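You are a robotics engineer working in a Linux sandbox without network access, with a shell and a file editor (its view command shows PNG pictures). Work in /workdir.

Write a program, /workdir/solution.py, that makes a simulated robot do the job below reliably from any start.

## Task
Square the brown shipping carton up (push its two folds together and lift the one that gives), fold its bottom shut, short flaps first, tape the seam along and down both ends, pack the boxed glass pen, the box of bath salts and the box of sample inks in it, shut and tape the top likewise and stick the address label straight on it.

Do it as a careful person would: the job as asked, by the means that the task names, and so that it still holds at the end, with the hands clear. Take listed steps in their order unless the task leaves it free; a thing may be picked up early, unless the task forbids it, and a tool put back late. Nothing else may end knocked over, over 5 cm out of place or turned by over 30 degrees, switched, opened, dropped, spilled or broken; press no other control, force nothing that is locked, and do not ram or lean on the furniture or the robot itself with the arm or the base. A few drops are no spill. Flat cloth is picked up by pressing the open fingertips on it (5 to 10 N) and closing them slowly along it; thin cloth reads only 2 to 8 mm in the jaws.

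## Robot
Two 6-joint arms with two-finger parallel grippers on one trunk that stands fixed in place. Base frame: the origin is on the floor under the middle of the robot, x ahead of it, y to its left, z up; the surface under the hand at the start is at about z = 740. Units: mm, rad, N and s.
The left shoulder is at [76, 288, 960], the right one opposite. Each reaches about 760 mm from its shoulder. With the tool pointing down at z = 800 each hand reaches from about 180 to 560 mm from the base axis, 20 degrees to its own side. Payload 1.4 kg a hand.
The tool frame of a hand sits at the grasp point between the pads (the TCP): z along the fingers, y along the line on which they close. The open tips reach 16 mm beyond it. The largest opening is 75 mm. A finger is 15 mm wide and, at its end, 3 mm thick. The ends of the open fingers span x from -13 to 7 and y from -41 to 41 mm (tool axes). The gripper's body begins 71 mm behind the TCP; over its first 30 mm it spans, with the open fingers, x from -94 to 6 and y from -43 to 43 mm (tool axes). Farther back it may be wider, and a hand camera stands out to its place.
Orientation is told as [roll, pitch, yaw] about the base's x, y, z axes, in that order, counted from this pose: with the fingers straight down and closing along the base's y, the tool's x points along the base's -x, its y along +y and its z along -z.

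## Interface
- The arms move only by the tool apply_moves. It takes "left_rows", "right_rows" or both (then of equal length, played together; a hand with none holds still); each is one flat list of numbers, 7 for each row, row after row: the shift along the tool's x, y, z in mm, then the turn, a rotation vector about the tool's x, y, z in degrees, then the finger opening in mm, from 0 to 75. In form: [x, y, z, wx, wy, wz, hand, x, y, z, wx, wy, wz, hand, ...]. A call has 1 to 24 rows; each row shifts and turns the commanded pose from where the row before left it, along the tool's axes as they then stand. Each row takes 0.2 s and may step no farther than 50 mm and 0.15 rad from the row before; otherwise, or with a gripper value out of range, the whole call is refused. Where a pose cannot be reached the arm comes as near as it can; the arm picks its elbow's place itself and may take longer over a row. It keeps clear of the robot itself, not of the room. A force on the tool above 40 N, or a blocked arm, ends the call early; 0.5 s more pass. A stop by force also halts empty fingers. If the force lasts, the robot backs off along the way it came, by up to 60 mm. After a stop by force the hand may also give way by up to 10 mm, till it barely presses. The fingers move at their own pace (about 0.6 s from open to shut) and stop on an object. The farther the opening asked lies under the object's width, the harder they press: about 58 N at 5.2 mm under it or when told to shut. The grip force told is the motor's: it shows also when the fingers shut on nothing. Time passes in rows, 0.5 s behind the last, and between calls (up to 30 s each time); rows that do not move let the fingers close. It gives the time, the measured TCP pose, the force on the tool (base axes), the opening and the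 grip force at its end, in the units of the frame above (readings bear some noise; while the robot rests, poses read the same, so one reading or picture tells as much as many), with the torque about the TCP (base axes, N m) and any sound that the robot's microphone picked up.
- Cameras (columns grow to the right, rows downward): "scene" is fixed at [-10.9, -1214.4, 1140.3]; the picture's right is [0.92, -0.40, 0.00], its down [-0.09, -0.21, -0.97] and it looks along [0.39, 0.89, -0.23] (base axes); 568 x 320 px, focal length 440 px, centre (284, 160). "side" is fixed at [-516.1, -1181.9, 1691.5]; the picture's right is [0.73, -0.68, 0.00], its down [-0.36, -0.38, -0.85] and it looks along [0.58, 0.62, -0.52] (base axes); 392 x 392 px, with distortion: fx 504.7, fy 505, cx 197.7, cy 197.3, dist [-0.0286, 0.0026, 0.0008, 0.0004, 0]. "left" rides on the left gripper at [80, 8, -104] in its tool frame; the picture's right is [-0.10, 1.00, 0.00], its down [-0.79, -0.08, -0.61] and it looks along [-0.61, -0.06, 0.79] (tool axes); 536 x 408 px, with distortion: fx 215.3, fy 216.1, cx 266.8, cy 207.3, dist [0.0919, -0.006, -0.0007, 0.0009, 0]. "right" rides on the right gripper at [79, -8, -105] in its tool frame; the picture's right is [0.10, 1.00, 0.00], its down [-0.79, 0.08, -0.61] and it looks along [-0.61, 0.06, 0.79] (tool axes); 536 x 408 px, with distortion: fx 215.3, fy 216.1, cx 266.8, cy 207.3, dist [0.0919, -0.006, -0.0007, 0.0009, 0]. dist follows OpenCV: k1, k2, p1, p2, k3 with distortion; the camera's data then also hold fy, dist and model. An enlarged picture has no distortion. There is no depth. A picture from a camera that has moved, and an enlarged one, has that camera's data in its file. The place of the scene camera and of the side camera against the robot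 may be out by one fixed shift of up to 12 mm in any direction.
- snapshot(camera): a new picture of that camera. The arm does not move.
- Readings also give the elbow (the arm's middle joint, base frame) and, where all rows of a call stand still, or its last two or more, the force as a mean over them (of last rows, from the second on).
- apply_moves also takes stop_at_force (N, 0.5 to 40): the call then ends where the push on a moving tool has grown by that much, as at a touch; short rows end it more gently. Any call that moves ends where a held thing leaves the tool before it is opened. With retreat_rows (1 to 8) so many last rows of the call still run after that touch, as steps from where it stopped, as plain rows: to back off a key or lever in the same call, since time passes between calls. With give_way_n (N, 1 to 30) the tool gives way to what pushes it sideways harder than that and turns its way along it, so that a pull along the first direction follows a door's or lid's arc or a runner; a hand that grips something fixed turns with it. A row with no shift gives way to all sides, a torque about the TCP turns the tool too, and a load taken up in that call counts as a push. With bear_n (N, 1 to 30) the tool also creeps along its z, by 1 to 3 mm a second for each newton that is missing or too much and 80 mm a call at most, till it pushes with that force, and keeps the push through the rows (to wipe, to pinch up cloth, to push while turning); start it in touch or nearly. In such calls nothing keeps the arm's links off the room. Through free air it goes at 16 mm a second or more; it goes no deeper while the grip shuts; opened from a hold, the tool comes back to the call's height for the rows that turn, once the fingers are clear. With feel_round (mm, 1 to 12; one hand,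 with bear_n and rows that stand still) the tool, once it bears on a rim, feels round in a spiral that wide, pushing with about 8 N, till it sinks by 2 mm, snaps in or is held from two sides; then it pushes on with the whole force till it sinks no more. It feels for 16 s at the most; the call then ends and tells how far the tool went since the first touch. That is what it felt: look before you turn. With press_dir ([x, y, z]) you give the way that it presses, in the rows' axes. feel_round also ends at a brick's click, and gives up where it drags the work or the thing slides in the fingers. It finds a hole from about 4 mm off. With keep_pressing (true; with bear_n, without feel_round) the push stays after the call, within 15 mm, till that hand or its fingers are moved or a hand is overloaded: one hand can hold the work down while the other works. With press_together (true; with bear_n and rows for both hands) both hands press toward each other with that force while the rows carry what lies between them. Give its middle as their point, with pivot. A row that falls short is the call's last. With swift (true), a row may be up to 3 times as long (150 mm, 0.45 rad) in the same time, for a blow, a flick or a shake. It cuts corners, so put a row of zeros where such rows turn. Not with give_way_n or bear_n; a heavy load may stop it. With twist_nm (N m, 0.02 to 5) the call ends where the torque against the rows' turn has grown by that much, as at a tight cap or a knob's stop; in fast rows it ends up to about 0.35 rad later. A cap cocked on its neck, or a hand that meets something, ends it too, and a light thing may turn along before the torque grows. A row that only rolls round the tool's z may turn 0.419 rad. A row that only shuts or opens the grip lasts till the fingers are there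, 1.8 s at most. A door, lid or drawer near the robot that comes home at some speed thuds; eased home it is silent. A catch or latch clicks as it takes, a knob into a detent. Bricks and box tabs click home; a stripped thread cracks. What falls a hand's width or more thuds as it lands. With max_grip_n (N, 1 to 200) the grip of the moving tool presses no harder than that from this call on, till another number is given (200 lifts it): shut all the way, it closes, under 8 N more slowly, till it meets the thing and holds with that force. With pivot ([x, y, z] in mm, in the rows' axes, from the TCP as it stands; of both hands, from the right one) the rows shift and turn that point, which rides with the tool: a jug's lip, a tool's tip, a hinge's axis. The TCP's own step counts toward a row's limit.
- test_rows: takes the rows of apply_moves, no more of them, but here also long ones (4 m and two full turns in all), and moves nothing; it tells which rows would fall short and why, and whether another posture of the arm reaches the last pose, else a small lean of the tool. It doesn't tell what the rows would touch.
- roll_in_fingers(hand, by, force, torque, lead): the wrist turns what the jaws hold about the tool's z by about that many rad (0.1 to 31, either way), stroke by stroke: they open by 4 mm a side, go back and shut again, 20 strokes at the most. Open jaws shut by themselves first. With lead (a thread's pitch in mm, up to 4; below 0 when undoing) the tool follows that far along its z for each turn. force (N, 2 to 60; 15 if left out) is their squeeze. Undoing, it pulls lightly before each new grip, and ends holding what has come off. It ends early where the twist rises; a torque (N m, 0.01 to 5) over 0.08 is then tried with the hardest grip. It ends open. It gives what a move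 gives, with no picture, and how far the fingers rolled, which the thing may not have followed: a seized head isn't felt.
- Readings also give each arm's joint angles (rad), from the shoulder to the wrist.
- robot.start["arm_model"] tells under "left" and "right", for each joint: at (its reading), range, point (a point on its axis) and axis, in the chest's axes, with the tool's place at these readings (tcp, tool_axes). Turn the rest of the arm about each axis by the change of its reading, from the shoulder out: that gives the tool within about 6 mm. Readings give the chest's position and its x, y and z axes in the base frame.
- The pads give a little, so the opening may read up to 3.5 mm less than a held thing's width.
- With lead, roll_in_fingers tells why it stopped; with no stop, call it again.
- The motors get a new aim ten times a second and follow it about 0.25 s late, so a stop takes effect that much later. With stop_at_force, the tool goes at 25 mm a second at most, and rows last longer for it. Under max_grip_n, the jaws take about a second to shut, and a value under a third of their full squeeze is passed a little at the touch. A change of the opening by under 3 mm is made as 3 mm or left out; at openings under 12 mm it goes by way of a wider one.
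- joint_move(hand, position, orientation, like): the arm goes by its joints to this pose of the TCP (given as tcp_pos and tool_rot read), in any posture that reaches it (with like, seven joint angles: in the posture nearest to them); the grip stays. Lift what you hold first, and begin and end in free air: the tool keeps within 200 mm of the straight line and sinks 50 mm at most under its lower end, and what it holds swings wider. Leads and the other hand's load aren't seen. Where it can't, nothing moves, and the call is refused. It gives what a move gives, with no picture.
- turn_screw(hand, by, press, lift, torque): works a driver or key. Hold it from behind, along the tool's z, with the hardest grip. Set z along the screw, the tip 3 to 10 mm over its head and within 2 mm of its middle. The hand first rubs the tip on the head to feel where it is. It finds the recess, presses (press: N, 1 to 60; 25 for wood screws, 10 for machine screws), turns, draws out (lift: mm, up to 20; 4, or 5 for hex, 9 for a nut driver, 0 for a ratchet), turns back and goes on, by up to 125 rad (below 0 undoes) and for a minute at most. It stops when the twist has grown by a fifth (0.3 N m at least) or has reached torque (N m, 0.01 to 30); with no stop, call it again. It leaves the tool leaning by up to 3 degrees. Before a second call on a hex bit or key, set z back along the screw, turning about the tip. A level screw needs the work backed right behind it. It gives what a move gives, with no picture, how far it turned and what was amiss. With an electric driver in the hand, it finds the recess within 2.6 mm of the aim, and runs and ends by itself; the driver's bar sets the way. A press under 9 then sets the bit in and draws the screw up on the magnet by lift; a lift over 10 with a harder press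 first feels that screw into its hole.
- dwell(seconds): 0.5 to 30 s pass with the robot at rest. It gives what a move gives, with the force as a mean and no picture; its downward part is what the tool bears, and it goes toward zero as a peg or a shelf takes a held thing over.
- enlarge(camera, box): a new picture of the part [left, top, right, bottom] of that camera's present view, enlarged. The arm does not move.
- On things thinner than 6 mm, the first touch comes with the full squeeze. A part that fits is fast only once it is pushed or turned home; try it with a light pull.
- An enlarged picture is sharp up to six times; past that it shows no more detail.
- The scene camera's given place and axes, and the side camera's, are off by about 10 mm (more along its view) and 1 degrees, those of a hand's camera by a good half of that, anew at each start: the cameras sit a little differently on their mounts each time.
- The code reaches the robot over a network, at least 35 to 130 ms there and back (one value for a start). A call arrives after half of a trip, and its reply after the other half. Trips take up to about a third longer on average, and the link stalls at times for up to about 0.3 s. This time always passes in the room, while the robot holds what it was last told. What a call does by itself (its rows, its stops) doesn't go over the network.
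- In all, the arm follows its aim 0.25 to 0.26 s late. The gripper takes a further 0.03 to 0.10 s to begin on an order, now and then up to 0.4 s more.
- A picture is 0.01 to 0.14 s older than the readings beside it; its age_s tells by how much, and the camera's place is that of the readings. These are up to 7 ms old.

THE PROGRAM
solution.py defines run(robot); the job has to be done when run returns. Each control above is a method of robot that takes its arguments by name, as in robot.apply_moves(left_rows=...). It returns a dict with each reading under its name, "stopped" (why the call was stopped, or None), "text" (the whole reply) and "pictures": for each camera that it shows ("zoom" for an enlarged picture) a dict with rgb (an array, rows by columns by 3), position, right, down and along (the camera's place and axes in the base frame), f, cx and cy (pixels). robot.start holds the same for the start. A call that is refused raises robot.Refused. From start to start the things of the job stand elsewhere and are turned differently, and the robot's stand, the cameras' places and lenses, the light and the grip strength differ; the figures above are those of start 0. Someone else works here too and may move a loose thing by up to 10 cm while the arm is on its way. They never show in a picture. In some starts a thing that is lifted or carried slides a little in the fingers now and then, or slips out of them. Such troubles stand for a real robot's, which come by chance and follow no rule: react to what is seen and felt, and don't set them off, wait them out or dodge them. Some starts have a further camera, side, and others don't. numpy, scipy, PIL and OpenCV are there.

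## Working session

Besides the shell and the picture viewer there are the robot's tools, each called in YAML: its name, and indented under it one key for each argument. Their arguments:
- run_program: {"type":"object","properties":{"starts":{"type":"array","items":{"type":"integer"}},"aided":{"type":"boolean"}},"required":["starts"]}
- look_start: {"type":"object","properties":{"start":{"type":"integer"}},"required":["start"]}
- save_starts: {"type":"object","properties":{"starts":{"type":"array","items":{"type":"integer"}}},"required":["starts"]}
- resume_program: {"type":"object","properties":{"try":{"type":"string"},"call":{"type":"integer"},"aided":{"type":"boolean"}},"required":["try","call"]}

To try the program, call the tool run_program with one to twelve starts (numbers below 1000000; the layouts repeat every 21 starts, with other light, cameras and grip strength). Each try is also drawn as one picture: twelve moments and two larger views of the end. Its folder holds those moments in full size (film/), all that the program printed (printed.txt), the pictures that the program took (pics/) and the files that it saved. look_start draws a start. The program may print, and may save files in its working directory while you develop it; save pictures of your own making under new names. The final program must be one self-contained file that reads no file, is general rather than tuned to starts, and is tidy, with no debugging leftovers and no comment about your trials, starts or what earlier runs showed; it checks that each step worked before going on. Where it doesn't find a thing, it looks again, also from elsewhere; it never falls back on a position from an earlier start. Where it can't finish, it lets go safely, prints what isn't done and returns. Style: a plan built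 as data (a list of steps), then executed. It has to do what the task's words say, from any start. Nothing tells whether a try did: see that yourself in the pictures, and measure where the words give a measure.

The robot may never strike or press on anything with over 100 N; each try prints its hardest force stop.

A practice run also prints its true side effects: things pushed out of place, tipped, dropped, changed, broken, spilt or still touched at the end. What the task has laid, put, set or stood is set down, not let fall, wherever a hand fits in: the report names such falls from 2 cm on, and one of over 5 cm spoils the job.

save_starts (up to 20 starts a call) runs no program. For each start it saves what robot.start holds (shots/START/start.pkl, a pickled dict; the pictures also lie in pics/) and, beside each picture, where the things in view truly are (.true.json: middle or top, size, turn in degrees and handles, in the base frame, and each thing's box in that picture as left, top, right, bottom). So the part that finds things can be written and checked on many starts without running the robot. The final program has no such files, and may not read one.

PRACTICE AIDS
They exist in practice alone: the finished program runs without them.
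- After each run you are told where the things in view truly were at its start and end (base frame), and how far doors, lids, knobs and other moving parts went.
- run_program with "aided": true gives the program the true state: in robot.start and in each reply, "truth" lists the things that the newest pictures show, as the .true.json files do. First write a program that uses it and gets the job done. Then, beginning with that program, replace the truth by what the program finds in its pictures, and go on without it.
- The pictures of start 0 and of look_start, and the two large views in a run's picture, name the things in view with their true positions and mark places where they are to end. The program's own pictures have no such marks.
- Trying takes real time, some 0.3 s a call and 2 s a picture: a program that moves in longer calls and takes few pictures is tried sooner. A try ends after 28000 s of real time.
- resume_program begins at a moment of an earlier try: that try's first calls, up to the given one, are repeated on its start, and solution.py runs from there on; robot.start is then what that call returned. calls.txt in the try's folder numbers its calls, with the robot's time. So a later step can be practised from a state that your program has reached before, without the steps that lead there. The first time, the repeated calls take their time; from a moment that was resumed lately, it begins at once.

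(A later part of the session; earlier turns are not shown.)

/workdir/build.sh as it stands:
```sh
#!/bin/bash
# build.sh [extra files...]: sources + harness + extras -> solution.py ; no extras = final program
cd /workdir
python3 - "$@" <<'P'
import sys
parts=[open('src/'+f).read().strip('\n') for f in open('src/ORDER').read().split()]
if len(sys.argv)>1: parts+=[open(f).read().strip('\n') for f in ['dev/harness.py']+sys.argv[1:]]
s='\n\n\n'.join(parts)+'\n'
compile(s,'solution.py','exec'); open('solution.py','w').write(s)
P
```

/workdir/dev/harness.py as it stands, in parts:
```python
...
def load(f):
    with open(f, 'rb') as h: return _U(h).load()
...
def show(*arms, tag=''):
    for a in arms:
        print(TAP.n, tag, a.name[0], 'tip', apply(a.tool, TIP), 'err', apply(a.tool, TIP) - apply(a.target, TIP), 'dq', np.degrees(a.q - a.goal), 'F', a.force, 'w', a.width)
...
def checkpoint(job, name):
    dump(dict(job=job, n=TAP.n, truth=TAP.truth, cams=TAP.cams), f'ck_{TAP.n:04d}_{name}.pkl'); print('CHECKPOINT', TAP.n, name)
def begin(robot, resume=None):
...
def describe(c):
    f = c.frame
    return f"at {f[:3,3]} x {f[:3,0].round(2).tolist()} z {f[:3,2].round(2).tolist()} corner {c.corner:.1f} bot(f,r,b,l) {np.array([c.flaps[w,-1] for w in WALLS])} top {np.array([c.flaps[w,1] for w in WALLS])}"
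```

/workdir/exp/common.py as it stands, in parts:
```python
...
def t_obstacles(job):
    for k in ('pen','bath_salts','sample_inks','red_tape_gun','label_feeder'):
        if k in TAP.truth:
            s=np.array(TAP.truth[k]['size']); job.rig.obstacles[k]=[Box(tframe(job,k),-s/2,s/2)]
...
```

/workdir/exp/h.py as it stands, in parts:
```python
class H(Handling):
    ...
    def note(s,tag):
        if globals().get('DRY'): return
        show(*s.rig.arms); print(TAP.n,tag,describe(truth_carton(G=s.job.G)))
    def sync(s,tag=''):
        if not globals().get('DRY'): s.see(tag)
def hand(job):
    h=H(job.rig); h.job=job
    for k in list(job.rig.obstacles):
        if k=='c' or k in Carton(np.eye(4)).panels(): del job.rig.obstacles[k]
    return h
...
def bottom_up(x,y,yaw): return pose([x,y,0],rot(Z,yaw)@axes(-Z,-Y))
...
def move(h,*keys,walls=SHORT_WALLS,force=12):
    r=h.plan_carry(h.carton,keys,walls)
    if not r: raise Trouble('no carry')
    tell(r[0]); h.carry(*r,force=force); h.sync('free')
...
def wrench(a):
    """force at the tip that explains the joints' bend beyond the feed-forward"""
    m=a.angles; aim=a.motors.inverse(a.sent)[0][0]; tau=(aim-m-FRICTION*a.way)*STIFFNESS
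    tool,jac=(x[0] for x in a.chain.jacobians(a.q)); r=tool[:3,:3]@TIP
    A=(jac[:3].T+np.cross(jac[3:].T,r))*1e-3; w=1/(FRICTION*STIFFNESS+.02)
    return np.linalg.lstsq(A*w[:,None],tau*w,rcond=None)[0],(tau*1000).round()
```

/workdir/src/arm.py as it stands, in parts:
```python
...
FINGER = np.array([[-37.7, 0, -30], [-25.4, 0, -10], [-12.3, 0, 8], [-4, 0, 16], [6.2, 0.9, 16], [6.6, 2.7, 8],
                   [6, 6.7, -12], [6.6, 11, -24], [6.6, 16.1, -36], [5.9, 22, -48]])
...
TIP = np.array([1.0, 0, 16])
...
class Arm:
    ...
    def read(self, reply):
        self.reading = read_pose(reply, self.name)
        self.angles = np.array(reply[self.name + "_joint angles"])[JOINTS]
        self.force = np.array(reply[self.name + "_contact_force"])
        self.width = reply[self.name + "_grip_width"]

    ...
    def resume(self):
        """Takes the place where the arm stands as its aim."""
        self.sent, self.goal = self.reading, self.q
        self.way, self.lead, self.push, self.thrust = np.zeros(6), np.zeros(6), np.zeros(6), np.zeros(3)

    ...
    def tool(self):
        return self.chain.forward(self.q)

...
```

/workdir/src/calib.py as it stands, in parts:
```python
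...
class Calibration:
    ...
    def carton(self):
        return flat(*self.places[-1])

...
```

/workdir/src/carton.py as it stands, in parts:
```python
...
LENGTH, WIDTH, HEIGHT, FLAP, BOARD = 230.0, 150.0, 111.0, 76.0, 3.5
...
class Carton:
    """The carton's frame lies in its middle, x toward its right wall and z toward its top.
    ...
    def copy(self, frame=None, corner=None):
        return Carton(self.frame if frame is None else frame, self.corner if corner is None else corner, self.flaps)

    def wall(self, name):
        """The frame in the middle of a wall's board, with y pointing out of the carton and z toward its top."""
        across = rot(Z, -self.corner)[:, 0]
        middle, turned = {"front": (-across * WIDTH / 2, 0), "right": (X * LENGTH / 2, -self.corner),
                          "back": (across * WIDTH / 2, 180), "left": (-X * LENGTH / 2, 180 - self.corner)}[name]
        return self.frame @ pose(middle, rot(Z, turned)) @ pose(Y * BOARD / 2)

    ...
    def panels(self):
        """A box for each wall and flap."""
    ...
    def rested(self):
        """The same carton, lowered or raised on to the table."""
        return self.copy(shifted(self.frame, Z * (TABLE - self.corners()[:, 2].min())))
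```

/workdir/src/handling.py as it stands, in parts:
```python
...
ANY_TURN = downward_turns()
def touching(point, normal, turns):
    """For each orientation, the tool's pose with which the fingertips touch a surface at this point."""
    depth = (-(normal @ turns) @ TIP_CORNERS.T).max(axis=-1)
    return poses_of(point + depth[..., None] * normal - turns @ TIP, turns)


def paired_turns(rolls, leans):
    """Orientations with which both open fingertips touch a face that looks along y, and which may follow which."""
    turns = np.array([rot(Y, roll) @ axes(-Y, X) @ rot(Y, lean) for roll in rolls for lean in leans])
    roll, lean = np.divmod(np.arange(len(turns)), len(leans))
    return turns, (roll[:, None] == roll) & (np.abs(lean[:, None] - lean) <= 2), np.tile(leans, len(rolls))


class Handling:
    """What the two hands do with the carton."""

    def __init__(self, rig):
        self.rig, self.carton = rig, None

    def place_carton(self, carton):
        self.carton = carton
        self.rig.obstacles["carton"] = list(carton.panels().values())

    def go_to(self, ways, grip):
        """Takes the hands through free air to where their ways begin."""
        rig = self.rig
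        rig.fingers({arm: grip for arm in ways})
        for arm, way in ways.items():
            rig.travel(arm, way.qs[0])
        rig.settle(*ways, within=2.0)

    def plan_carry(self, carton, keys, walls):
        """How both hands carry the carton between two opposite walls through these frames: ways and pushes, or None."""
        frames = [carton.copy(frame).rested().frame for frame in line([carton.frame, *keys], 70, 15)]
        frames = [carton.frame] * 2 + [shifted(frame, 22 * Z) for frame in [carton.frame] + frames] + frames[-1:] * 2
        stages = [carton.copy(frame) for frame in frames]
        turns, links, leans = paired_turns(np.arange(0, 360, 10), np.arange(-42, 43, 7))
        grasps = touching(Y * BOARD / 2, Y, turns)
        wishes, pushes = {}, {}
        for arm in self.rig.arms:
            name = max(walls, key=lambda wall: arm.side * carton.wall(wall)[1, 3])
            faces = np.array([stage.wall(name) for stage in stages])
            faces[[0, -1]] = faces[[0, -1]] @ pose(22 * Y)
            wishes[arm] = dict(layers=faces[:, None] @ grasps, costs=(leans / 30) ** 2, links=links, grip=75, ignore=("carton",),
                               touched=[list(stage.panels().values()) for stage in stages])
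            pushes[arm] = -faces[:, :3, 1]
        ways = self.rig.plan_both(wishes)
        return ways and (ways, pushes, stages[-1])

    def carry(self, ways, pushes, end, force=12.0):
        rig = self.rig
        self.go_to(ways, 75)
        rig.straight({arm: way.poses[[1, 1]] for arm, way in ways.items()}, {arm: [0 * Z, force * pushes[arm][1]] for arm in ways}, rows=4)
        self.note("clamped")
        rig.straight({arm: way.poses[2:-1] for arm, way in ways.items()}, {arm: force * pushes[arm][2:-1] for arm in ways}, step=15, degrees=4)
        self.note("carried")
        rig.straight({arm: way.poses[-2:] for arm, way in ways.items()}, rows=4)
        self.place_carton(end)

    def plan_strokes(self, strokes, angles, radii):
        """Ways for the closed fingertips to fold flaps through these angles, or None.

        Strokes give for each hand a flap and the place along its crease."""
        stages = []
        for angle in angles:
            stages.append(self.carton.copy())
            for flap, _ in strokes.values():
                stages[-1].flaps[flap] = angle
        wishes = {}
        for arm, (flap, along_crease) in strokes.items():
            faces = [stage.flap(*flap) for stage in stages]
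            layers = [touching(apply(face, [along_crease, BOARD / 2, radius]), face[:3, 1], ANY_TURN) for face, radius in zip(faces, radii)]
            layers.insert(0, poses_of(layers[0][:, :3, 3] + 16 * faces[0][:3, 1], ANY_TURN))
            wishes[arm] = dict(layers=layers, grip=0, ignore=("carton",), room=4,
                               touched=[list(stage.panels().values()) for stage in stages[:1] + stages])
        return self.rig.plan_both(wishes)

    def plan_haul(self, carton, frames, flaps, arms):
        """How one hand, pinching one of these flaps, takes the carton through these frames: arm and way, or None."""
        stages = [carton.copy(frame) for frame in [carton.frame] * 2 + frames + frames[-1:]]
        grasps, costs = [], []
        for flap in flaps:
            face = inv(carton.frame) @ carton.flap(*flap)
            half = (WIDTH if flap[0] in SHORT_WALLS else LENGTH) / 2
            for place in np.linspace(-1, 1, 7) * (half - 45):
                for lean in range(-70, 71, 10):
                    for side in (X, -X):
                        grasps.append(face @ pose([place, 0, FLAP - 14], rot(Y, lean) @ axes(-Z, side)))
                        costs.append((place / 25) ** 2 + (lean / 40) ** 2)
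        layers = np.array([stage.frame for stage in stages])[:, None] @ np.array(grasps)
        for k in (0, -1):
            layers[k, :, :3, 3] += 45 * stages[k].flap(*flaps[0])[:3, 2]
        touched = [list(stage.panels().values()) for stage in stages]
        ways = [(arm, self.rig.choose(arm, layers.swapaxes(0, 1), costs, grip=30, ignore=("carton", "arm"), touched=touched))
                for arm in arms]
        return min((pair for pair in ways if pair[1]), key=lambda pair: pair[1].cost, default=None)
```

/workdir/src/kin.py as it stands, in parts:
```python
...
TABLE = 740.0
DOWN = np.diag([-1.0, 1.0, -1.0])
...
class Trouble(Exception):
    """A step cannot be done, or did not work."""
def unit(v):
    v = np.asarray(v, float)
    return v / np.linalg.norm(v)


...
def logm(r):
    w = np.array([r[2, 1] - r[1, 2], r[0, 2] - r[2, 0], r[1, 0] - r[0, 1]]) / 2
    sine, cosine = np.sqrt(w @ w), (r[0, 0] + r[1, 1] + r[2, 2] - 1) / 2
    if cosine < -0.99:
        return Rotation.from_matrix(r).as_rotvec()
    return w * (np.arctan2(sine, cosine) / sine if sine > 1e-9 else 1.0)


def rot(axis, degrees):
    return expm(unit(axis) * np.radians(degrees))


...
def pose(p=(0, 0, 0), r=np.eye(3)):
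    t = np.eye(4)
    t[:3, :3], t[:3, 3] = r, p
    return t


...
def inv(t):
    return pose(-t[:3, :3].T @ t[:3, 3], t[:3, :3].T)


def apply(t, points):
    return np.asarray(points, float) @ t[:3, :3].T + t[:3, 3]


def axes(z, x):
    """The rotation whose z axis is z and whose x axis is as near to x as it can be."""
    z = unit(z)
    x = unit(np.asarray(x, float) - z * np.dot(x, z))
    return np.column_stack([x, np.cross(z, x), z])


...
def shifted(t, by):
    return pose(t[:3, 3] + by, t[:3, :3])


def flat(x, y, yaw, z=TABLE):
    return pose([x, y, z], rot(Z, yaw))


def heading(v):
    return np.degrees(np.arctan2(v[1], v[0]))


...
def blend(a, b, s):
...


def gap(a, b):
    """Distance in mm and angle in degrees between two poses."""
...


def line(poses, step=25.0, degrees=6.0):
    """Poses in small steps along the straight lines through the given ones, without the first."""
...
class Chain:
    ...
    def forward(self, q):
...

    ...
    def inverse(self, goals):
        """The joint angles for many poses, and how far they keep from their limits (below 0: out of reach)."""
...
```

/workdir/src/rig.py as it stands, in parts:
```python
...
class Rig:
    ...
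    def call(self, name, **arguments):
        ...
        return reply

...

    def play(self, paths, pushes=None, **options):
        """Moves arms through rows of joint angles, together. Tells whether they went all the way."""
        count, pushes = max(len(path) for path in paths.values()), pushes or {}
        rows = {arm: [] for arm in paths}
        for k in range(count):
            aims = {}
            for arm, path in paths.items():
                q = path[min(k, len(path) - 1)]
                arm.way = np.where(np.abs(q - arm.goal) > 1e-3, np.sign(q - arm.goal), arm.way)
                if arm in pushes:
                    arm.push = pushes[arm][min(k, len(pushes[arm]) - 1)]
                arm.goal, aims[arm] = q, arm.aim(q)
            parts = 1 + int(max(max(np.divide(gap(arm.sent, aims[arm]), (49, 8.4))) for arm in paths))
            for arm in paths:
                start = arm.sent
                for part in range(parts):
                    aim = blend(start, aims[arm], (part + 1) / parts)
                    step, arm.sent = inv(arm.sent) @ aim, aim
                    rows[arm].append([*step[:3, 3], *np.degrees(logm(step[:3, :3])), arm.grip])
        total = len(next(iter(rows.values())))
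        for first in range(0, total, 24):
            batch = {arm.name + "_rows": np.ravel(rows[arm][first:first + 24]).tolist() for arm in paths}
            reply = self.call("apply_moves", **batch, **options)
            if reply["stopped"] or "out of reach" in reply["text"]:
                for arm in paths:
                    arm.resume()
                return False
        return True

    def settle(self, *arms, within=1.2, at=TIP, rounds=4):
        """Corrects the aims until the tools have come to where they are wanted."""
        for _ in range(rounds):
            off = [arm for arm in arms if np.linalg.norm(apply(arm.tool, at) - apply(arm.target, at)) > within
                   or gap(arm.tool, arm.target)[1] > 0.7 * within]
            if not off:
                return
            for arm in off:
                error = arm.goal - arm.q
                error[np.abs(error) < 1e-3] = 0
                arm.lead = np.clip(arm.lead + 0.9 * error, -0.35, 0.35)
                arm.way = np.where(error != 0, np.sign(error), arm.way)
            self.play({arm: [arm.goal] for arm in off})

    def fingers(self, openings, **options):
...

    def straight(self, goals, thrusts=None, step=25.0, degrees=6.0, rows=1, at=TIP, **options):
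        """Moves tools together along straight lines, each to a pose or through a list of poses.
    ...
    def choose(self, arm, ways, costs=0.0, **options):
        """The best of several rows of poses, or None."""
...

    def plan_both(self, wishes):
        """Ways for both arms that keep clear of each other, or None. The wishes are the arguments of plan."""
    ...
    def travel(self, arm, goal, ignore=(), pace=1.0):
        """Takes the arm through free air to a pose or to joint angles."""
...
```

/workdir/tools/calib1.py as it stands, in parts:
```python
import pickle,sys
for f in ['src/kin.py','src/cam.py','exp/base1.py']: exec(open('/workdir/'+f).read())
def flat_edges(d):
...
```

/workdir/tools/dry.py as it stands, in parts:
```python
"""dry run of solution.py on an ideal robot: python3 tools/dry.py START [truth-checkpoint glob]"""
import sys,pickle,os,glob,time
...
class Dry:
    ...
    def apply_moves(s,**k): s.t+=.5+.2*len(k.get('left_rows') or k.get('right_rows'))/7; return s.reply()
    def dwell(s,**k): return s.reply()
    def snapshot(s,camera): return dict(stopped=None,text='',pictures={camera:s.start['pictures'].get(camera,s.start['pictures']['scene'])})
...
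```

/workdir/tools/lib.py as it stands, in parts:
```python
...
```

```bash
cd /workdir && grep -n ">>" runs/0{05,09,13,15,16,18,19,20}*/printed.txt | cut -c1-330; python3 - <<'P'
exec(open('/workdir/tools/lib.py').read())
for f in ['005*/ck_0037*','009*/ck_0090*','013*/ck_0114*','013*/ck_0152*']:
    d=load(sorted(glob.glob('/workdir/runs/'+f))[-1]); 
    for a in d['job'].rig.arms:
        aim=a.motors.inverse(a.sent)[0][0]
        print(f,a.name,'lead',np.degrees(a.lead),'aim-m',np.degrees(aim-a.angles),'q',np.degrees(a.q).astype(int), 'fk-read',gap(a.motors.forward(a.angles),a.reading))
P
```

```text
runs/013_start4/printed.txt:22:  >> 129  ["left hand out of reach, approached as far as the arm can: row 7 (row 7: the arm would meet the robot's body; short by 6.0 mm and 0.0 rad)"]
runs/013_start4/printed.txt:29:  >> 143  ["left hand out of reach, approached as far as the arm can: row 7 (row 7: the arm would meet the robot's body; short by 7.0 mm and 0.0 rad)"]
runs/013_start4/printed.txt:31:  >> 144  ["left hand out of reach, approached as far as the arm can: row 1 (row 1: the arm would meet the robot's body; short by 10.0 mm and 0.0 rad)"]
runs/013_start4/printed.txt:33:  >> 145  ["left hand out of reach, approached as far as the arm can: row 1 (row 1: the arm would meet the robot's body; short by 9.0 mm and 0.0 rad)"]
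runs/016_start4/printed.txt:4:  >> 159 stopped in row 15 (right hand): the force on the tool passed its limit at 40 N (the readings are from after the stop); the commanded pose is now the measured one ['stops so far: 1, the hardest at 40 N', 'stopped in row 15 (right hand): the force on the tool passed its limit at 40 N (the rea
runs/016_start4/printed.txt:5:  >> 160  ['stops so far: 1, the hardest at 40 N']
runs/016_start4/printed.txt:6:  >> 161  ['stops so far: 1, the hardest at 40 N']
runs/016_start4/printed.txt:7:  >> 162  ['stops so far: 1, the hardest at 40 N']
runs/016_start4/printed.txt:8:  >> 163  ['stops so far: 1, the hardest at 40 N']
runs/016_start4/printed.txt:12:  >> 164  ['stops so far: 1, the hardest at 40 N']
runs/016_start4/printed.txt:16:  >> 166  ['stops so far: 1, the hardest at 40 N']
runs/016_start4/printed.txt:20:  >> 167  ['stops so far: 1, the hardest at 40 N']
runs/016_start4/printed.txt:24:  >> 168  ['stops so far: 1, the hardest at 40 N']
runs/016_start4/printed.txt:25:  >> 169  ['stops so far: 1, the hardest at 40 N']
runs/016_start4/printed.txt:26:  >> 170  ['stops so far: 1, the hardest at 40 N']
runs/016_start4/printed.txt:27:  >> 171  ['stops so far: 1, the hardest at 40 N']
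runs/016_start4/printed.txt:28:  >> 172  ['stops so far: 1, the hardest at 40 N']
runs/016_start4/printed.txt:29:  >> 173  ['stops so far: 1, the hardest at 40 N']
runs/016_start4/printed.txt:33:  >> 174  ['stops so far: 1, the hardest at 40 N']
runs/016_start4/printed.txt:37:  >> 176  ['stops so far: 1, the hardest at 40 N']
runs/016_start4/printed.txt:41:  >> 177  ['stops so far: 1, the hardest at 40 N']Traceback (most recent call last):
  File "<stdin>", line 6, in <module>
  File "arm.py", line 104, in q
  File "arm.py", line 100, in bent
  File "arm.py", line 92, in sag
AttributeError: 'Arm' object has no attribute 'middle'
```

```bash
cd /workdir && python3 - <<'P'
exec(open('/workdir/tools/lib.py').read())
for f in ['005*/ck_0037*','009*/ck_0090*','013*/ck_0114*','013*/ck_0152*']:
    d=load(sorted(glob.glob('/workdir/runs/'+f))[-1]); 
    for a in d['job'].rig.arms:
        a.carry()
        aim=a.motors.inverse(a.sent)[0][0]
        print(f,a.name,'lead',np.degrees(a.lead),'aim-m',np.degrees(aim-a.angles),'q',np.degrees(a.q).astype(int), 'fk-read',np.round(gap(a.motors.forward(a.angles),a.reading),2))
P
grep -n "stopped in row" runs/016_start4/printed.txt | head -2 | cut -c1-900; sed -n 1,12p runs/019_start4/printed.txt | cut -c1-250
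```

```text
005*/ck_0037* left lead [0. 0. 0. 0. 0. 0.] aim-m [-0.2 -0.4 -0.1 -0.  -0.6  0.5] q [-28 -11 108  69  90   0] fk-read [0.3 0.1]
005*/ck_0037* right lead [0. 0. 0. 0. 0. 0.] aim-m [-0.   0.4 -0.1  0.1  0.2  0.2] q [-28 -11 108  68  90   0] fk-read [0.7 0.2]
009*/ck_0090* left lead [-0.2 -0.  -0.1 -0.5 -0.6 -0.1] aim-m [-0.4 -0.4 -0.3  0.1 -0.5  0.3] q [-28 -11 108  68  89   0] fk-read [0.5 0.1]
009*/ck_0090* right lead [0. 0. 0. 0. 0. 0.] aim-m [-0.   0.3 -0.1  0.   0.1  0.2] q [-28 -11 108  68  90   0] fk-read [0.1 0.1]
013*/ck_0114* left lead [ 0.1  0.1 -0.1 -0.5 -0.2 -0.1] aim-m [ 0.1  1.2  0.1 -1.5  0.2  0.3] q [ 33  45 132 -41  57  61] fk-read [0.9 0.1]
013*/ck_0114* right lead [ 0.2  0.1 -0.1 -0.2 -0.1  0. ] aim-m [ 0.8 -0.4  0.4 -0.2 -1.2  0.9] q [ 6 25 93 63 86 -7] fk-read [0.3 0.1]
013*/ck_0152* left lead [0. 0. 0. 0. 0. 0.] aim-m [ 0.1 -0.  -0.1 -0.  -0.  -0. ] q [  6  32 151 -30  39  33] fk-read [0.6 0.2]
013*/ck_0152* right lead [0. 0. 0. 0. 0. 0.] aim-m [-1.2 -2.3 -5.2  6.   2.7 -2.4] q [ 4 27 96 57 89 -7] fk-read [0.5 0. ]
4:  >> 159 stopped in row 15 (right hand): the force on the tool passed its limit at 40 N (the readings are from after the stop); the commanded pose is now the measured one ['stops so far: 1, the hardest at 40 N', 'stopped in row 15 (right hand): the force on the tool passed its limit at 40 N (the readings are from after the stop); the commanded pose is now the measured one']
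158  at [ 381.8 -255.4  818.7] x [0.23, -0.97, 0.0] z [0.97, 0.23, -0.0] corner 91.5 bot(f,r,b,l) [ 0. -0.  0. -0.] top [ 0.3 -0.   0.   1.1]
{'name': 'red tape gun', 'centre': [532.0, -566.0, 769.0], 'size': [307.0, 125.0, 58.0], 'yaw': 26.0, 'tilt': 0, 'foot_top_z': [740.0, 798.0], 'handles': [[455.0, -622.0, 769.0]], 'n': 91}
left cost 7.2 z [[0.3, -0.9, -0.3], [0.1, -1.0, -0.2], [-0.0, -0.9, -0.3]] q [[53, 39, 128, -58, 74, -25], [22, 39, 117, -22, 26, -61]]
right cost 34.0 z [[0.2, 0.8, -0.5], [0.3, 0.9, -0.4], [0.5, 0.7, -0.5]] q [[-36, 58, 81, 68, 37, 7], [-31, 36, 130, 7, 27, 49]]
165  l tip [ 355.7 -140.9  824.8] err [ 1.6 -2.6  6.3] dq [-0.  -0.2 -0.1 -1.  -0.2 -0. ] F [-3.  14.4  2. ] w 74.8
165  r tip [ 412.2 -373.7  822.6] err [2.3 0.5 3.7] dq [ 0.1  0.3 -1.1  1.3 -0.4  0.3] F [-0.9 -9.5 -0.2] w 75.0
165 clamped at [ 383.8 -256.4  818.8] x [0.25, -0.97, -0.0] z [0.97, 0.25, -0.0] corner 89.2 bot(f,r,b,l) [ 0. -0.  0. -0.] top [ 0.3 -0.   0.   1.1]
166  l tip [426.7 -39.9 827.9] err [-4.2 -8.4  9.6] dq [ 0.6 -0.2 -0.  -2.2 -2.   1.2] F [-0.8  6.4 -1.9] w 74.8
166  r tip [ 406.  -268.6  811.9] err [17.   1.  -6.7] dq [ 1.3  4.1 -2.8 -4.3 -1.2  5.3] F [ 0.3 -7.6 -4. ] w 75.0
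166 carried at [ 413.3 -153.9  836. ] x [-0.12, -0.99, 0.12] z [0.99, -0.11, 0.05] corner 72.2 bot(f,r,b,l) [ 1.1 -0.   0.  -0. ] top [ 0.3 -0.   0.   1.1]
167 free at [ 430.7 -146.6  812. ] x [0.0, -1.0, -0.0] z [1.0, 0.0, 0.0] corner 65.8 bot(f,r,b,l) [ 1.  0.  0. -0.] top [ 0.3 -0.   0.   1.1]
Traceback (most recent call last):
```

View /workdir/runs/021_start4/film.png

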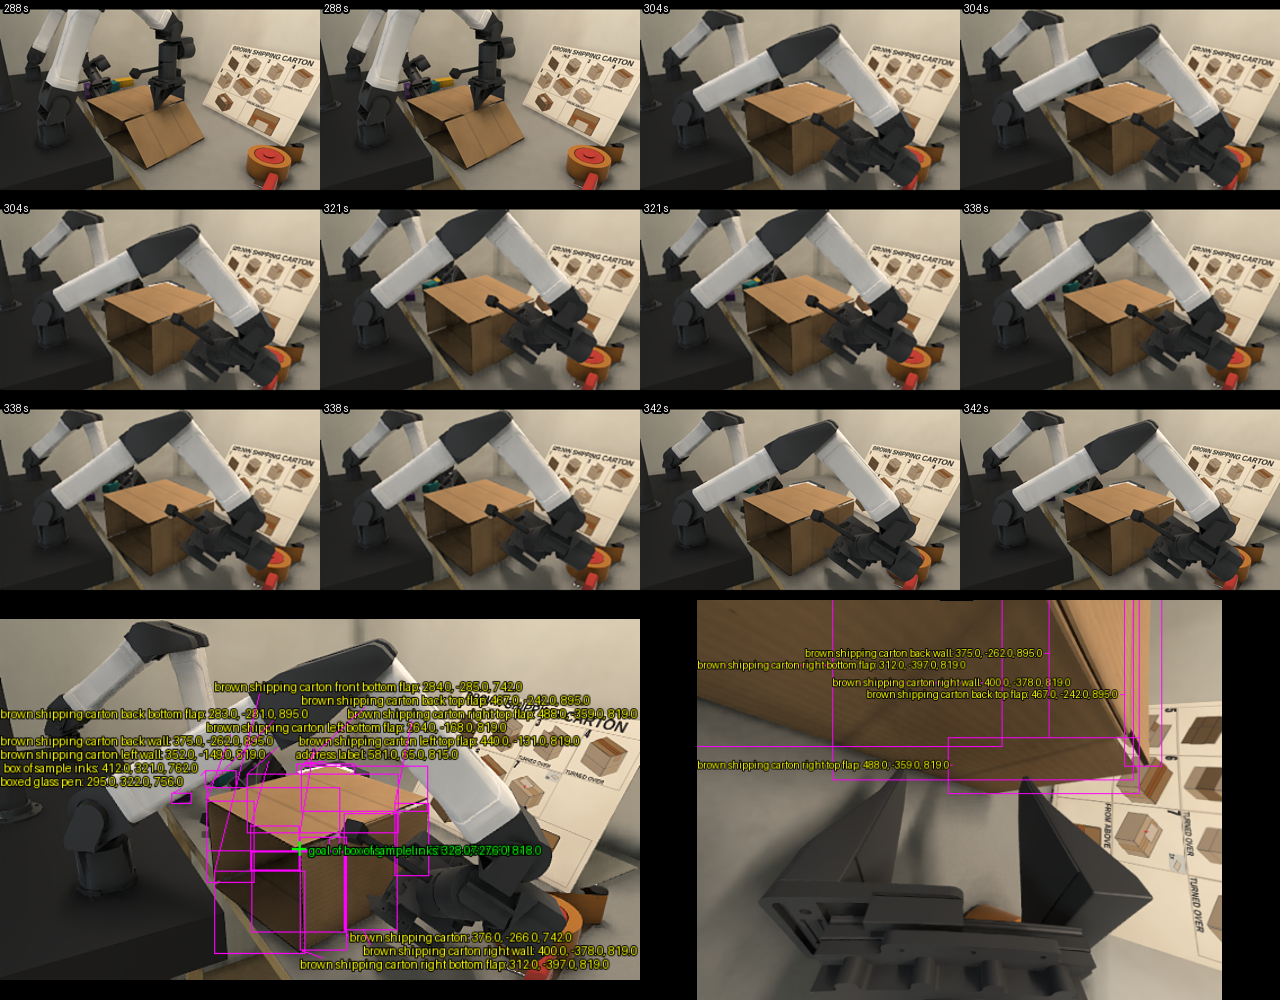

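```bash
cd /workdir && python3 - <<'P'
import re
s=open('src/rig.py').read()
a=s.index("    def play(self"); b=s.index("    def settle(self")
new='''    def play(self, paths, pushes=None, **options):
        """Moves arms through rows of joint angles, together. Tells whether they went all the way."""
        count, pushes = max(len(path) for path in paths.values()), pushes or {}
        rows, states = {arm: [] for arm in paths}, {arm: [] for arm in paths}
        for k in range(count):
            aims = {}
            for arm, path in paths.items():
                q = path[min(k, len(path) - 1)]
                arm.way = np.where(np.abs(q - arm.goal) > 1e-3, np.sign(q - arm.goal), arm.way)
                if arm in pushes:
                    arm.push = pushes[arm][min(k, len(pushes[arm]) - 1)]
                arm.goal, aims[arm] = q, arm.aim(q)
            parts = 1 + int(max(max(np.divide(gap(arm.sent, aims[arm]), (49, 8.4))) for arm in paths))
            for arm in paths:
                start = arm.sent
                for part in range(parts):
                    aim = blend(start, aims[arm], (part + 1) / parts)
                    step, arm.sent = inv(arm.sent) @ aim, aim
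                    rows[arm].append([*step[:3, 3], *np.degrees(logm(step[:3, :3])), arm.grip])
                    states[arm].append((arm.sent, arm.goal, arm.push))
        for first in range(0, len(next(iter(rows.values()))), 24):
            batch = {arm.name + "_rows": np.ravel(rows[arm][first:first + 24]).tolist() for arm in paths}
            reply = self.call("apply_moves", **batch, **options)
            short = dict(re.findall(r"(left|right) hand out of reach\\D*(\\d+)", reply["text"]))
            if reply["stopped"] or short:
                for arm in paths:
                    if reply["stopped"] or arm.name in short:
                        arm.resume()
                    else:
                        arm.sent, arm.goal, arm.push = states[arm][first + min(map(int, short.values())) - 1]
                return False
        return True

    def align(self, arm):
        """In free air, makes sure that the robot's commanded pose is the one that the arm's model holds."""
        arm.lead, arm.push, arm.thrust = np.zeros(6), np.zeros(6), np.zeros(3)
        arm.goal = arm.q
        arm.sent = arm.aim(arm.goal)
        angles = Rotation.from_matrix(arm.sent[:3, :3] @ DOWN.T).as_euler("xyz")
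        self.call("joint_move", hand=arm.name, position=arm.sent[:3, 3].tolist(), orientation=angles.tolist())

'''
open('src/rig.py','w').write(s[:a]+new+s[b:])
k=open('src/kin.py').read()
open('src/kin.py','w').write("import re\n"+k if not k.startswith('import re') else k)
d=open('tools/dry.py').read()
if 'joint_move' not in d: open('tools/dry.py','w').write(d.replace("    def dwell","    def joint_move(s,**k): return s.reply()\n    def dwell"))
P
cat > exp/e11.py <<'P'
def run(robot):
    job=begin(robot,'009*/ck_0090*'); rig=job.rig; L,R=rig.arms; h=hand(job); t_obstacles(job)
    C=job.C; mid=apply(C,[130,0,0]); mid[2]=TABLE+11.5
    def where(): return np.array(TAP.truth['c_back_wall']['pivot'],float) if not globals().get('DRY') else np.zeros(3)
    rig.align(R); show(R,tag='aligned')
    sign=1
    for grip,axis,leans in ((30,Y,(0,-20,-30,-37,-44,-52,20,30,38)),(0,X,(15,24,32))):
      rig.fingers({R:grip})
      for lean in leans:
        opts=[touching(mid,Z,rot(Z,a)@DOWN@rot(axis,lean)) for a in range(0,360,15)]
        w=rig.choose(R,[[shifted(T,Z*25),T] for T in opts],ignore=('table','carton'),room=-5)
        if not w: print(lean,'no way'); continue
        rig.travel(R,w.qs[0],ignore=('table',)); rig.settle(R); T=w.poses[1]
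        rig.straight({R:[T,T]},{R:[0*Z,-6*Z]},rows=3); a=where(); p=apply(R.tool,TIP)
        T2=shifted(T,Y*sign*25); rig.straight({R:T2},{R:-6*Z},rows=6)
        low=(R.tool[2,:3]@np.vstack([FINGER,FINGER*[1,-1,1]]).T).argmin()
        print('grip',grip,'lean',lean,'tool x z-comp',T[2,0].round(2),'finger moved',apply(R.tool,TIP)-p,'carton',where()-a,'tipz',p[2].round(1),'F',wrench(R)[0],'low',low)
        rig.straight({R:shifted(T2,Z*30)},rows=3); sign=-sign
P
./build.sh exp/common.py exp/sq.py exp/h.py exp/e11.py && python3 tools/dry.py 4
```

```text
91 aligned r tip [ 265.7 -412.1  989.4] err [ 0.2  0.5 -0. ] dq [ 0.1 -0.   0.  -0.  -0.  -0.1] F [0. 0. 0.] w 75.0
grip 30 lean 0 tool x z-comp 0.0 finger moved [-0.3 25.  -0.3] carton [0. 0. 0.] tipz 751.9 F [-0.   0.2 -6. ] low 4
grip 30 lean -20 tool x z-comp -0.34 finger moved [ -0.4 -25.   -0.3] carton [0. 0. 0.] tipz 753.7 F [-0.  -0.1 -5.7] low 4
grip 30 lean -30 tool x z-comp -0.5 finger moved [-0.1 23.8 -0.5] carton [0. 0. 0.] tipz 754.4 F [ 0.   0.3 -6.5] low 14
grip 30 lean -37 tool x z-comp -0.6 finger moved [ -0.2 -23.8  -0.5] carton [0. 0. 0.] tipz 755.0 F [ 0.1 -0.3 -6.6] low 14
grip 30 lean -44 tool x z-comp -0.69 finger moved [-0.  24.  -0.4] carton [0. 0. 0.] tipz 755.4 F [ 0.1  0.4 -6.7] low 4
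grip 30 lean -52 tool x z-comp -0.79 finger moved [ -0.3 -24.7  -0.1] carton [0. 0. 0.] tipz 755.9 F [-0.1 -0.4 -5.5] low 14
grip 30 lean 20 tool x z-comp 0.34 finger moved [-0.3 24.8 -0.5] carton [0. 0. 0.] tipz 753.6 F [-0.2  0.2 -6.4] low 3
grip 30 lean 30 tool x z-comp 0.5 finger moved [ -0.1 -24.7  -0.2] carton [0. 0. 0.] tipz 754.3 F [ 0.1 -0.4 -5.6] low 3
grip 30 lean 38 tool x z-comp 0.62 finger moved [ 0.5 25.  -0.1] carton [0. 0. 0.] tipz 754.8 F [ 0.   0.4 -5.7] low 3
grip 0 lean 15 tool x z-comp 0.0 finger moved [ -0.2 -24.8  -0.5] carton [0. 0. 0.] tipz 752.2 F [-0.  -0.2 -6.1] low 4
grip 0 lean 24 tool x z-comp 0.0 finger moved [-0.3 24.7 -0.3] carton [0. 0. 0.] tipz 752.3 F [ 0.   0.2 -5.7] low 4
grip 0 lean 32 tool x z-comp 0.0 finger moved [ -0.4 -23.8  -0.5] carton [0. 0. 0.] tipz 752.3 F [-0.1 -0.3 -6.4] low 4
dry ok: robot s 93 cpu s 0
```

```bash
cd /workdir && sed -i 's/(0,-20,-30,-37,-44,-52,20,30,38)/(0,15,23,30,37,44,-20,-32)/; s/(15,24,32)/(15,24)/' exp/e11.py && ./build.sh exp/common.py exp/sq.py exp/h.py exp/e11.py && python3 tools/dry.py 4 | tail -1
```

```text
dry ok: robot s 77 cpu s 0
```

resume_program:
  try: "009_start4"
  call: 90
  aided: true

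```text
start 4: the program ran to its end; ended at 272 s after 59 calls; force stops 0; side effects: none; picture: runs/022_start4/film.png
truly, at the start (base frame, mm): brown shipping carton middle [353.0, -154.0, 742.0], turned -77.0 degrees; boxed glass pen middle [313.0, 116.0, 756.0], turned 73.0 degrees; brown shipping carton inside top [305.0, -165.0, 818.0], turned -77.0 degrees; box of bath salts middle [478.0, 219.0, 760.0], turned -14.0 degrees; box of sample inks middle [436.0, 91.0, 762.0], turned -161.0 degrees; address label middle [581.0, 65.0, 815.0], turned -85.0 degrees; brown shipping carton left wall middle [344.0, -115.0, 748.0], turned to 2.0 degrees (shut 90.0, open 0.0); brown shipping carton front bottom flap middle [262.0, -175.0, 742.0], turned to 0.0 degrees (shut 90.0, open 0.0); brown shipping carton back wall middle [386.0, -301.0, 751.0], turned to 178.0 degrees (shut 90.0, open 0.0); brown shipping carton left bottom flap middle [257.0, -135.0, 748.0], turned to 0.0 degrees (shut 90.0, open 0.0); brown shipping carton back bottom flap middle [295.0, -321.0, 751.0], turned to 0.0 degrees (shut 90.0, open 0.0); brown shipping carton front top flap middle [445.0, -134.0, 742.0], turned to 0.0 degrees (shut 90.0, open 0.0); brown shipping carton left top flap middle [432.0, -95.0, 748.0], turned to 0.0 degrees (shut 90.0, open 0.0); brown shipping carton right wall middle [395.0, -340.0, 744.0], turned to 2.0 degrees (shut 90.0, open 0.0); brown shipping carton back top flap middle [478.0, -280.0, 751.0], turned to 0.0 degrees (shut 90.0, open 0.0); brown shipping carton right bottom flap middle [307.0, -359.0, 744.0], turned to -0.0 degrees (shut 90.0, open 0.0)
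truly, at the end (base frame, mm): boxed glass pen middle [295.0, 322.0, 756.0], turned 79.0 degrees; brown shipping carton inside top [310.0, -175.0, 818.0], turned -85.0 degrees; box of bath salts middle [502.0, 368.0, 760.0], turned -1.0 degrees; box of sample inks middle [412.0, 321.0, 762.0], turned -151.0 degrees; address label middle [581.0, 65.0, 815.0], turned -85.0 degrees; brown shipping carton back wall middle [373.0, -320.0, 751.0], turned to 178.0 degrees (shut 90.0, open 0.0); brown shipping carton right wall middle [377.0, -360.0, 744.0], turned to 2.0 degrees (shut 90.0, open 0.0); brown shipping carton back top flap middle [467.0, -311.0, 751.0], turned to 0.0 degrees (shut 90.0, open 0.0); brown shipping carton right top flap middle [466.0, -352.0, 744.0], turned to 0.0 degrees (shut 90.0, open 0.0); brown shipping carton back bottom flap middle [280.0, -328.0, 751.0], turned to 0.0 degrees (shut 90.0, open 0.0); brown shipping carton right bottom flap middle [287.0, -368.0, 744.0], turned to 0.0 degrees (shut 90.0, open 0.0); brown shipping carton front top flap middle [453.0, -162.0, 742.0], turned to 0.0 degrees (shut 90.0, open 0.0); brown shipping carton left wall middle [356.0, -130.0, 748.0], turned to 2.0 degrees (shut 90.0, open 0.0); brown shipping carton front bottom flap middle [266.0, -179.0, 742.0], turned to 0.0 degrees (shut 90.0, open 0.0); brown shipping carton left top flap middle [446.0, -122.0, 748.0], turned to 0.0 degrees (shut 90.0, open 0.0); brown shipping carton left bottom flap middle [267.0, -139.0, 748.0], turned to 0.0 degrees (shut 90.0, open 0.0)
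truly, parts that move: brown shipping carton left wall turns from 90 (shut) to 0 (open) degrees: 2 at the start, 2 to 2 on the way, 2 at the end; brown shipping carton front bottom flap turns from 90 (shut) to 0 (open) degrees: 0 at the start, 0 to 0 on the way, 0 at the end; brown shipping carton back wall turns from 90 (shut) to 0 (open) degrees: 178 at the start, 178 to 178 on the way, 178 at the end; brown shipping carton left bottom flap turns from 90 (shut) to 0 (open) degrees: 0 at the start, 0 to 0 on the way, 0 at the end; brown shipping carton back bottom flap turns from 90 (shut) to 0 (open) degrees: 0 at the start, 0 to 0 on the way, 0 at the end; brown shipping carton front top flap turns from 90 (shut) to 0 (open) degrees: 0 at the start, 0 to 0 on the way, 0 at the end; brown shipping carton left top flap turns from 90 (shut) to 0 (open) degrees: 0 at the start, 0 to 0 on the way, 0 at the end; brown shipping carton right wall turns from 90 (shut) to 0 (open) degrees: 2 at the start, 2 to 2 on the way, 2 at the end
91 aligned r tip [ 265.5 -413.7  989.1] err [ 0.  -1.2 -0.3] dq [-0.1  0.2 -0.1 -0.   0.2  0. ] F [-1.6  1.3 -0.3] w 75.0
grip 30 lean 0 tool x z-comp 0.0 finger moved [-1.5 12.2 -0. ] carton [ 2. 10.  1.] tipz 751.4 F [ 0.   2.4 -6.1] low 3
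grip 30 lean 15 tool x z-comp 0.26 finger moved [  0.9 -13.2  -0.7] carton [ -3. -10.  -2.] tipz 752.5 F [ 0.  -2.4 -5.1] low 3
grip 30 lean 23 tool x z-comp 0.39 finger moved [ 1.9 16.4  0.1] carton [14. 16.  1.] tipz 752.9 F [-1.   3.  -8.6] low 3
grip 30 lean 30 tool x z-comp 0.5 finger moved [ -1.4 -17.2   0.2] carton [ -2. -15.   0.] tipz 753.2 F [ 0.7 -2.6 -3.7] low 3
grip 30 lean 37 tool x z-comp 0.6 finger moved [-4.2 15.6  0.1] carton [-3. 14.  0.] tipz 754.8 F [ 0.3  2.6 -4.9] low 3
grip 30 lean 44 tool x z-comp 0.69 finger moved [  1.  -17.5   1.6] carton [  0. -13.   0.] tipz 759.4 F [ 1.1 -4.  -3.7] low 3
grip 30 lean -20 tool x z-comp -0.34 finger moved [-0.4  7.2 -0.5] carton [-1.  6.  1.] tipz 753.0 F [ 0.4  3.6 -7.2] low 14
grip 30 lean -32 tool x z-comp -0.53 finger moved [ -1.7 -17.1  -0.7] carton [ -3. -14.   0.] tipz 753.9 F [-0.1 -2.3 -2.7] low 14
grip 0 lean 15 tool x z-comp 0.0 finger moved [-1.5 15.2 -0.4] carton [ 3. 13.  0.] tipz 751.3 F [-0.   1.8 -5.3] low 4
grip 0 lean 24 tool x z-comp 0.0 finger moved [  0.8 -14.6  -0.2] carton [ -2. -13.  -3.] tipz 751.5 F [-0.2 -2.2 -6.1] low 4
```

```bash
cd /workdir
cat >> src/carton.py <<'P'


def lying_carton(site, corner):
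    """The carton on its front wall, whose middle is at a site on the table, with its x along the site's."""
    across = WIDTH / 2 * rot(Y, -corner)[:, 0]
    return Carton(site @ pose(across + BOARD * Z, axes(Y, X)), corner)
P
python3 - <<'P'
s=open('/workdir/src/handling.py').read()
a=s.index("class Handling:")
new='''class Handling:
    """What the two hands do with the carton."""

    def __init__(self, rig):
        self.rig, self.carton = rig, None

    def place_carton(self, carton):
        self.carton = carton
        self.rig.obstacles["carton"] = list(carton.panels().values())

    def go_to(self, ways, grip):
        """Takes the hands through free air to where their ways begin."""
        rig = self.rig
        rig.fingers({arm: grip for arm in ways})
        for arm, way in ways.items():
            rig.travel(arm, way.qs[0])
        rig.settle(*ways, within=1.2)

    def plan_touches(self, tracks, stages, lean=40, away=20):
        """Ways for the closed fingertips along rows of points and normals, from and to a little off the surface."""
        wishes, touched = {}, [list(stage.panels().values()) for stage in stages[:1] + stages + stages[-1:]]
        for arm, track in tracks.items():
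            points, normals = np.array([track[0], *track, track[-1]]).swapaxes(0, 1)
            points[[0, -1]] += away * normals[[0, -1]]
            leans = np.degrees(np.arccos(-normals @ ANY_TURN[:, :, 2].T))
            wishes[arm] = dict(layers=[touching(point, normal, ANY_TURN) for point, normal in zip(points, normals)],
                               costs=np.where(leans < lean, (leans / 60) ** 2, np.inf), grip=0, ignore=("carton", "table"),
                               room=4, touched=touched)
        return self.rig.plan_both(wishes)

    def slide(self, site, goal):
        """Drags the flat carton from one site to another under two fingertips."""
        rig, sites = self.rig, [site] + line([site, goal], 40, 8)
        spots = {rig.left: [-40, 0, 9.0], rig.right: [190, 0, 12.5]}
        ways = self.plan_touches({arm: [(apply(s, spot), Z) for s in sites] for arm, spot in spots.items()},
                                 [lying_carton(s, 2) for s in sites], lean=30)
        if not ways:
            raise Trouble("the hands cannot slide the carton")
        self.go_to(ways, 0)
        rig.straight({arm: way.poses[[1, 1]] for arm, way in ways.items()}, {arm: [0 * Z, -5 * Z] for arm in ways}, rows=3)
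        drag = {arm: 1.7 * unit(apply(goal, spot) - apply(site, spot) + 1e-6) - 5 * Z for arm, spot in spots.items()}
        rig.straight({arm: way.poses[2:-1] for arm, way in ways.items()}, drag, step=10)
        rig.straight({arm: way.poses[-2:] for arm, way in ways.items()}, rows=3)
        self.place_carton(lying_carton(goal, 2))

    def squaring_poses(self, site, corner):
        """Poses and thrusts of both hands as they hold the lying carton at this corner angle."""
        def hand(tip, tilt):
            turned = site[:3, :3] @ axes(rot(Y, -tilt) @ -Z, -Y)
            return pose(apply(site, tip) - turned @ TIP, turned)
        sine, cosine, beyond = np.sin(np.radians(corner)), np.cos(np.radians(corner)), max(corner - 90, 0)
        fold = np.array([LENGTH / 2 + WIDTH * cosine + BOARD * sine + 5 - beyond / 15, 0, WIDTH * sine - 3.2 + beyond / 10])
        force = np.interp(corner, [5, 8, 12, 20, 30, 45, 60, 90], [24, 22, 19, 14, 10, 7, 5, 4])
        push = site[:3, :3] @ unit(fold + LENGTH / 2 * X) * force
        left, right = self.rig.arms
        return ({left: hand([-117, 0, 1], np.interp(corner, [60, 100], [45, 55])),
                 right: hand(fold, np.interp(corner, [0, 30, 80, 110], [0, -10, -10, 15]))},
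                {left: push * [1, 1, 0] - (2 + 0.15 * force) * Z, right: -push - np.interp(corner, [90, 110], [0, 4]) * Z})

    def square(self, site, hold=15):
        """Pushes the folds together, lifts the right one and bends the walls so far that they spring back square."""
        rig, (left, right), along = self.rig, self.rig.arms, site[:3, 0]
        first, _ = self.squaring_poses(site, 2)
        rig.fingers({left: 0, right: 0})
        rig.travel(left, shifted(first[left], 50 * Z - 18 * along))
        rig.travel(right, shifted(first[right], 48 * Z + 15 * along))
        rig.settle(left, right)
        rig.straight({left: shifted(first[left], 0.5 * Z - 7 * along), right: shifted(first[right], 10 * along)})
        rig.settle(right, within=0.6)
        rig.straight(first, {left: -2 * Z}, rows=4)
        for corners in ([2, 5, 8, 13, 19, 24, 30], [40, 50, 60, 70, 80, 90, 100, 110]):
            steps = [self.squaring_poses(site, corner) for corner in corners]
            rig.straight(*({arm: [step[k][arm] for step in steps] for arm in rig.arms} for k in (0, 1)), rows=4)
            self.note(corners[-1])
        rig.straight({left: [left.target, shifted(left.target, 30 * Z - 130 * along)]}, rows=3)
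        steps = [self.squaring_poses(site, corner) for corner in (118, 126, 134)]
        rig.straight(*({right: [step[k][right] for step in steps]} for k in (0, 1)), rows=4)
        self.note("over")
        rig.call("dwell", seconds=hold)
        self.note("held")
        steps = [self.squaring_poses(site, corner)[0][right] for corner in (126, 116, 106, 96, 86)]
        rig.straight({right: [shifted(step, (0.8 * Z + 0.6 * along) * 5 * k) for k, step in enumerate(steps)]}, rows=3)
        rig.straight({right: shifted(right.target, 30 * Z + 30 * along)})
        self.place_carton(lying_carton(site, 90))

    def plan_carry(self, carton, keys, walls):
        """How both hands carry the carton between two opposite walls through these frames: ways and pushes, or None."""
        frames = [carton.copy(frame).rested().frame for frame in line([carton.frame, *keys], 70, 15)]
        frames = [carton.frame] * 2 + [shifted(frame, 22 * Z) for frame in [carton.frame] + frames] + frames[-1:] * 2
        stages = [carton.copy(frame) for frame in frames]
        turns, links, leans = paired_turns(np.arange(0, 360, 10), np.arange(-28, 29, 7))
        grasps = touching(Y * BOARD / 2, Y, turns)
        wishes, pushes = {}, {}
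        for arm in self.rig.arms:
            name = max(walls, key=lambda wall: arm.side * carton.wall(wall)[1, 3])
            faces = np.array([stage.wall(name) for stage in stages])
            faces[[0, -1]] = faces[[0, -1]] @ pose(22 * Y)
            wishes[arm] = dict(layers=faces[:, None] @ grasps, costs=(leans / 25) ** 2, links=links, grip=75, ignore=("carton",),
                               touched=[list(stage.panels().values()) for stage in stages])
            pushes[arm] = -faces[:, :3, 1]
        ways = self.rig.plan_both(wishes)
        return ways and (ways, pushes, stages[-1])

    def carry(self, ways, pushes, end, force=6.0):
        rig = self.rig
        self.go_to(ways, 75)
        rig.straight({arm: shifted(way.poses[1], 2 * pushes[arm][1]) for arm, way in ways.items()}, rows=5)
        rig.straight({arm: way.poses[1] for arm, way in ways.items()}, {arm: force * pushes[arm][1] for arm in ways}, rows=4)
        self.note("clamped")
        rig.straight({arm: way.poses[2:-1] for arm, way in ways.items()}, {arm: force * pushes[arm][2:-1] for arm in ways}, step=12, degrees=3)
        self.note("carried")
        rig.straight({arm: way.poses[-2:] for arm, way in ways.items()}, rows=4)
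        self.place_carton(end)
'''
open('/workdir/src/handling.py','w').write(s[:a]+new)
P
cat > exp/e12.py <<'P'
def site_of(c):
    f=c.wall('front'); return flat(f[0,3],f[1,3],heading(f[:3,0]))
def run(robot):
    job=begin(robot,'009*/ck_0090*'); rig=job.rig; L,R=rig.arms; h=hand(job); t_obstacles(job); dry=globals().get('DRY')
    h.place_carton(lying_carton(job.C,2)); print(describe(h.carton)); h.sync('start')
    goal=flat(415,-150,-100)
    h.slide(job.C,goal); h.sync('slid'); site=site_of(h.carton); print(site[:3,3],heading(site[:,0]))
    h.square(site); h.sync('square'); checkpoint(job,'square')
    move(h,bottom_up(415,-150,-10),force=6); checkpoint(job,'up')
P
./build.sh exp/common.py exp/h.py exp/e12.py && python3 tools/dry.py 4
```

```text
at [ 372.8 -219.6  746.1] x [0.24, -0.97, 0.0] z [0.97, 0.24, 0.0] corner 2.0 bot(f,r,b,l) [0. 0. 0. 0.] top [0. 0. 0. 0.]
[ 415. -150.  740.] -100.0
CHECKPOINT 115 square
left cost 18.0 z [[0.1, -1.0, -0.2], [-0.1, -1.0, -0.2], [-0.3, -0.9, -0.3]] q [[27, 48, 131, -72, 37, -74], [19, 59, 58, 65, 17, -61]]
right cost 44.6 z [[0.6, 0.8, -0.1], [0.4, 0.9, -0.3], [0.1, 0.9, -0.5]] q [[-28, 54, 140, -75, 10, 70], [-29, 46, 99, 72, 36, 56]]
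CHECKPOINT 124 up
dry ok: robot s 80 cpu s 2
```

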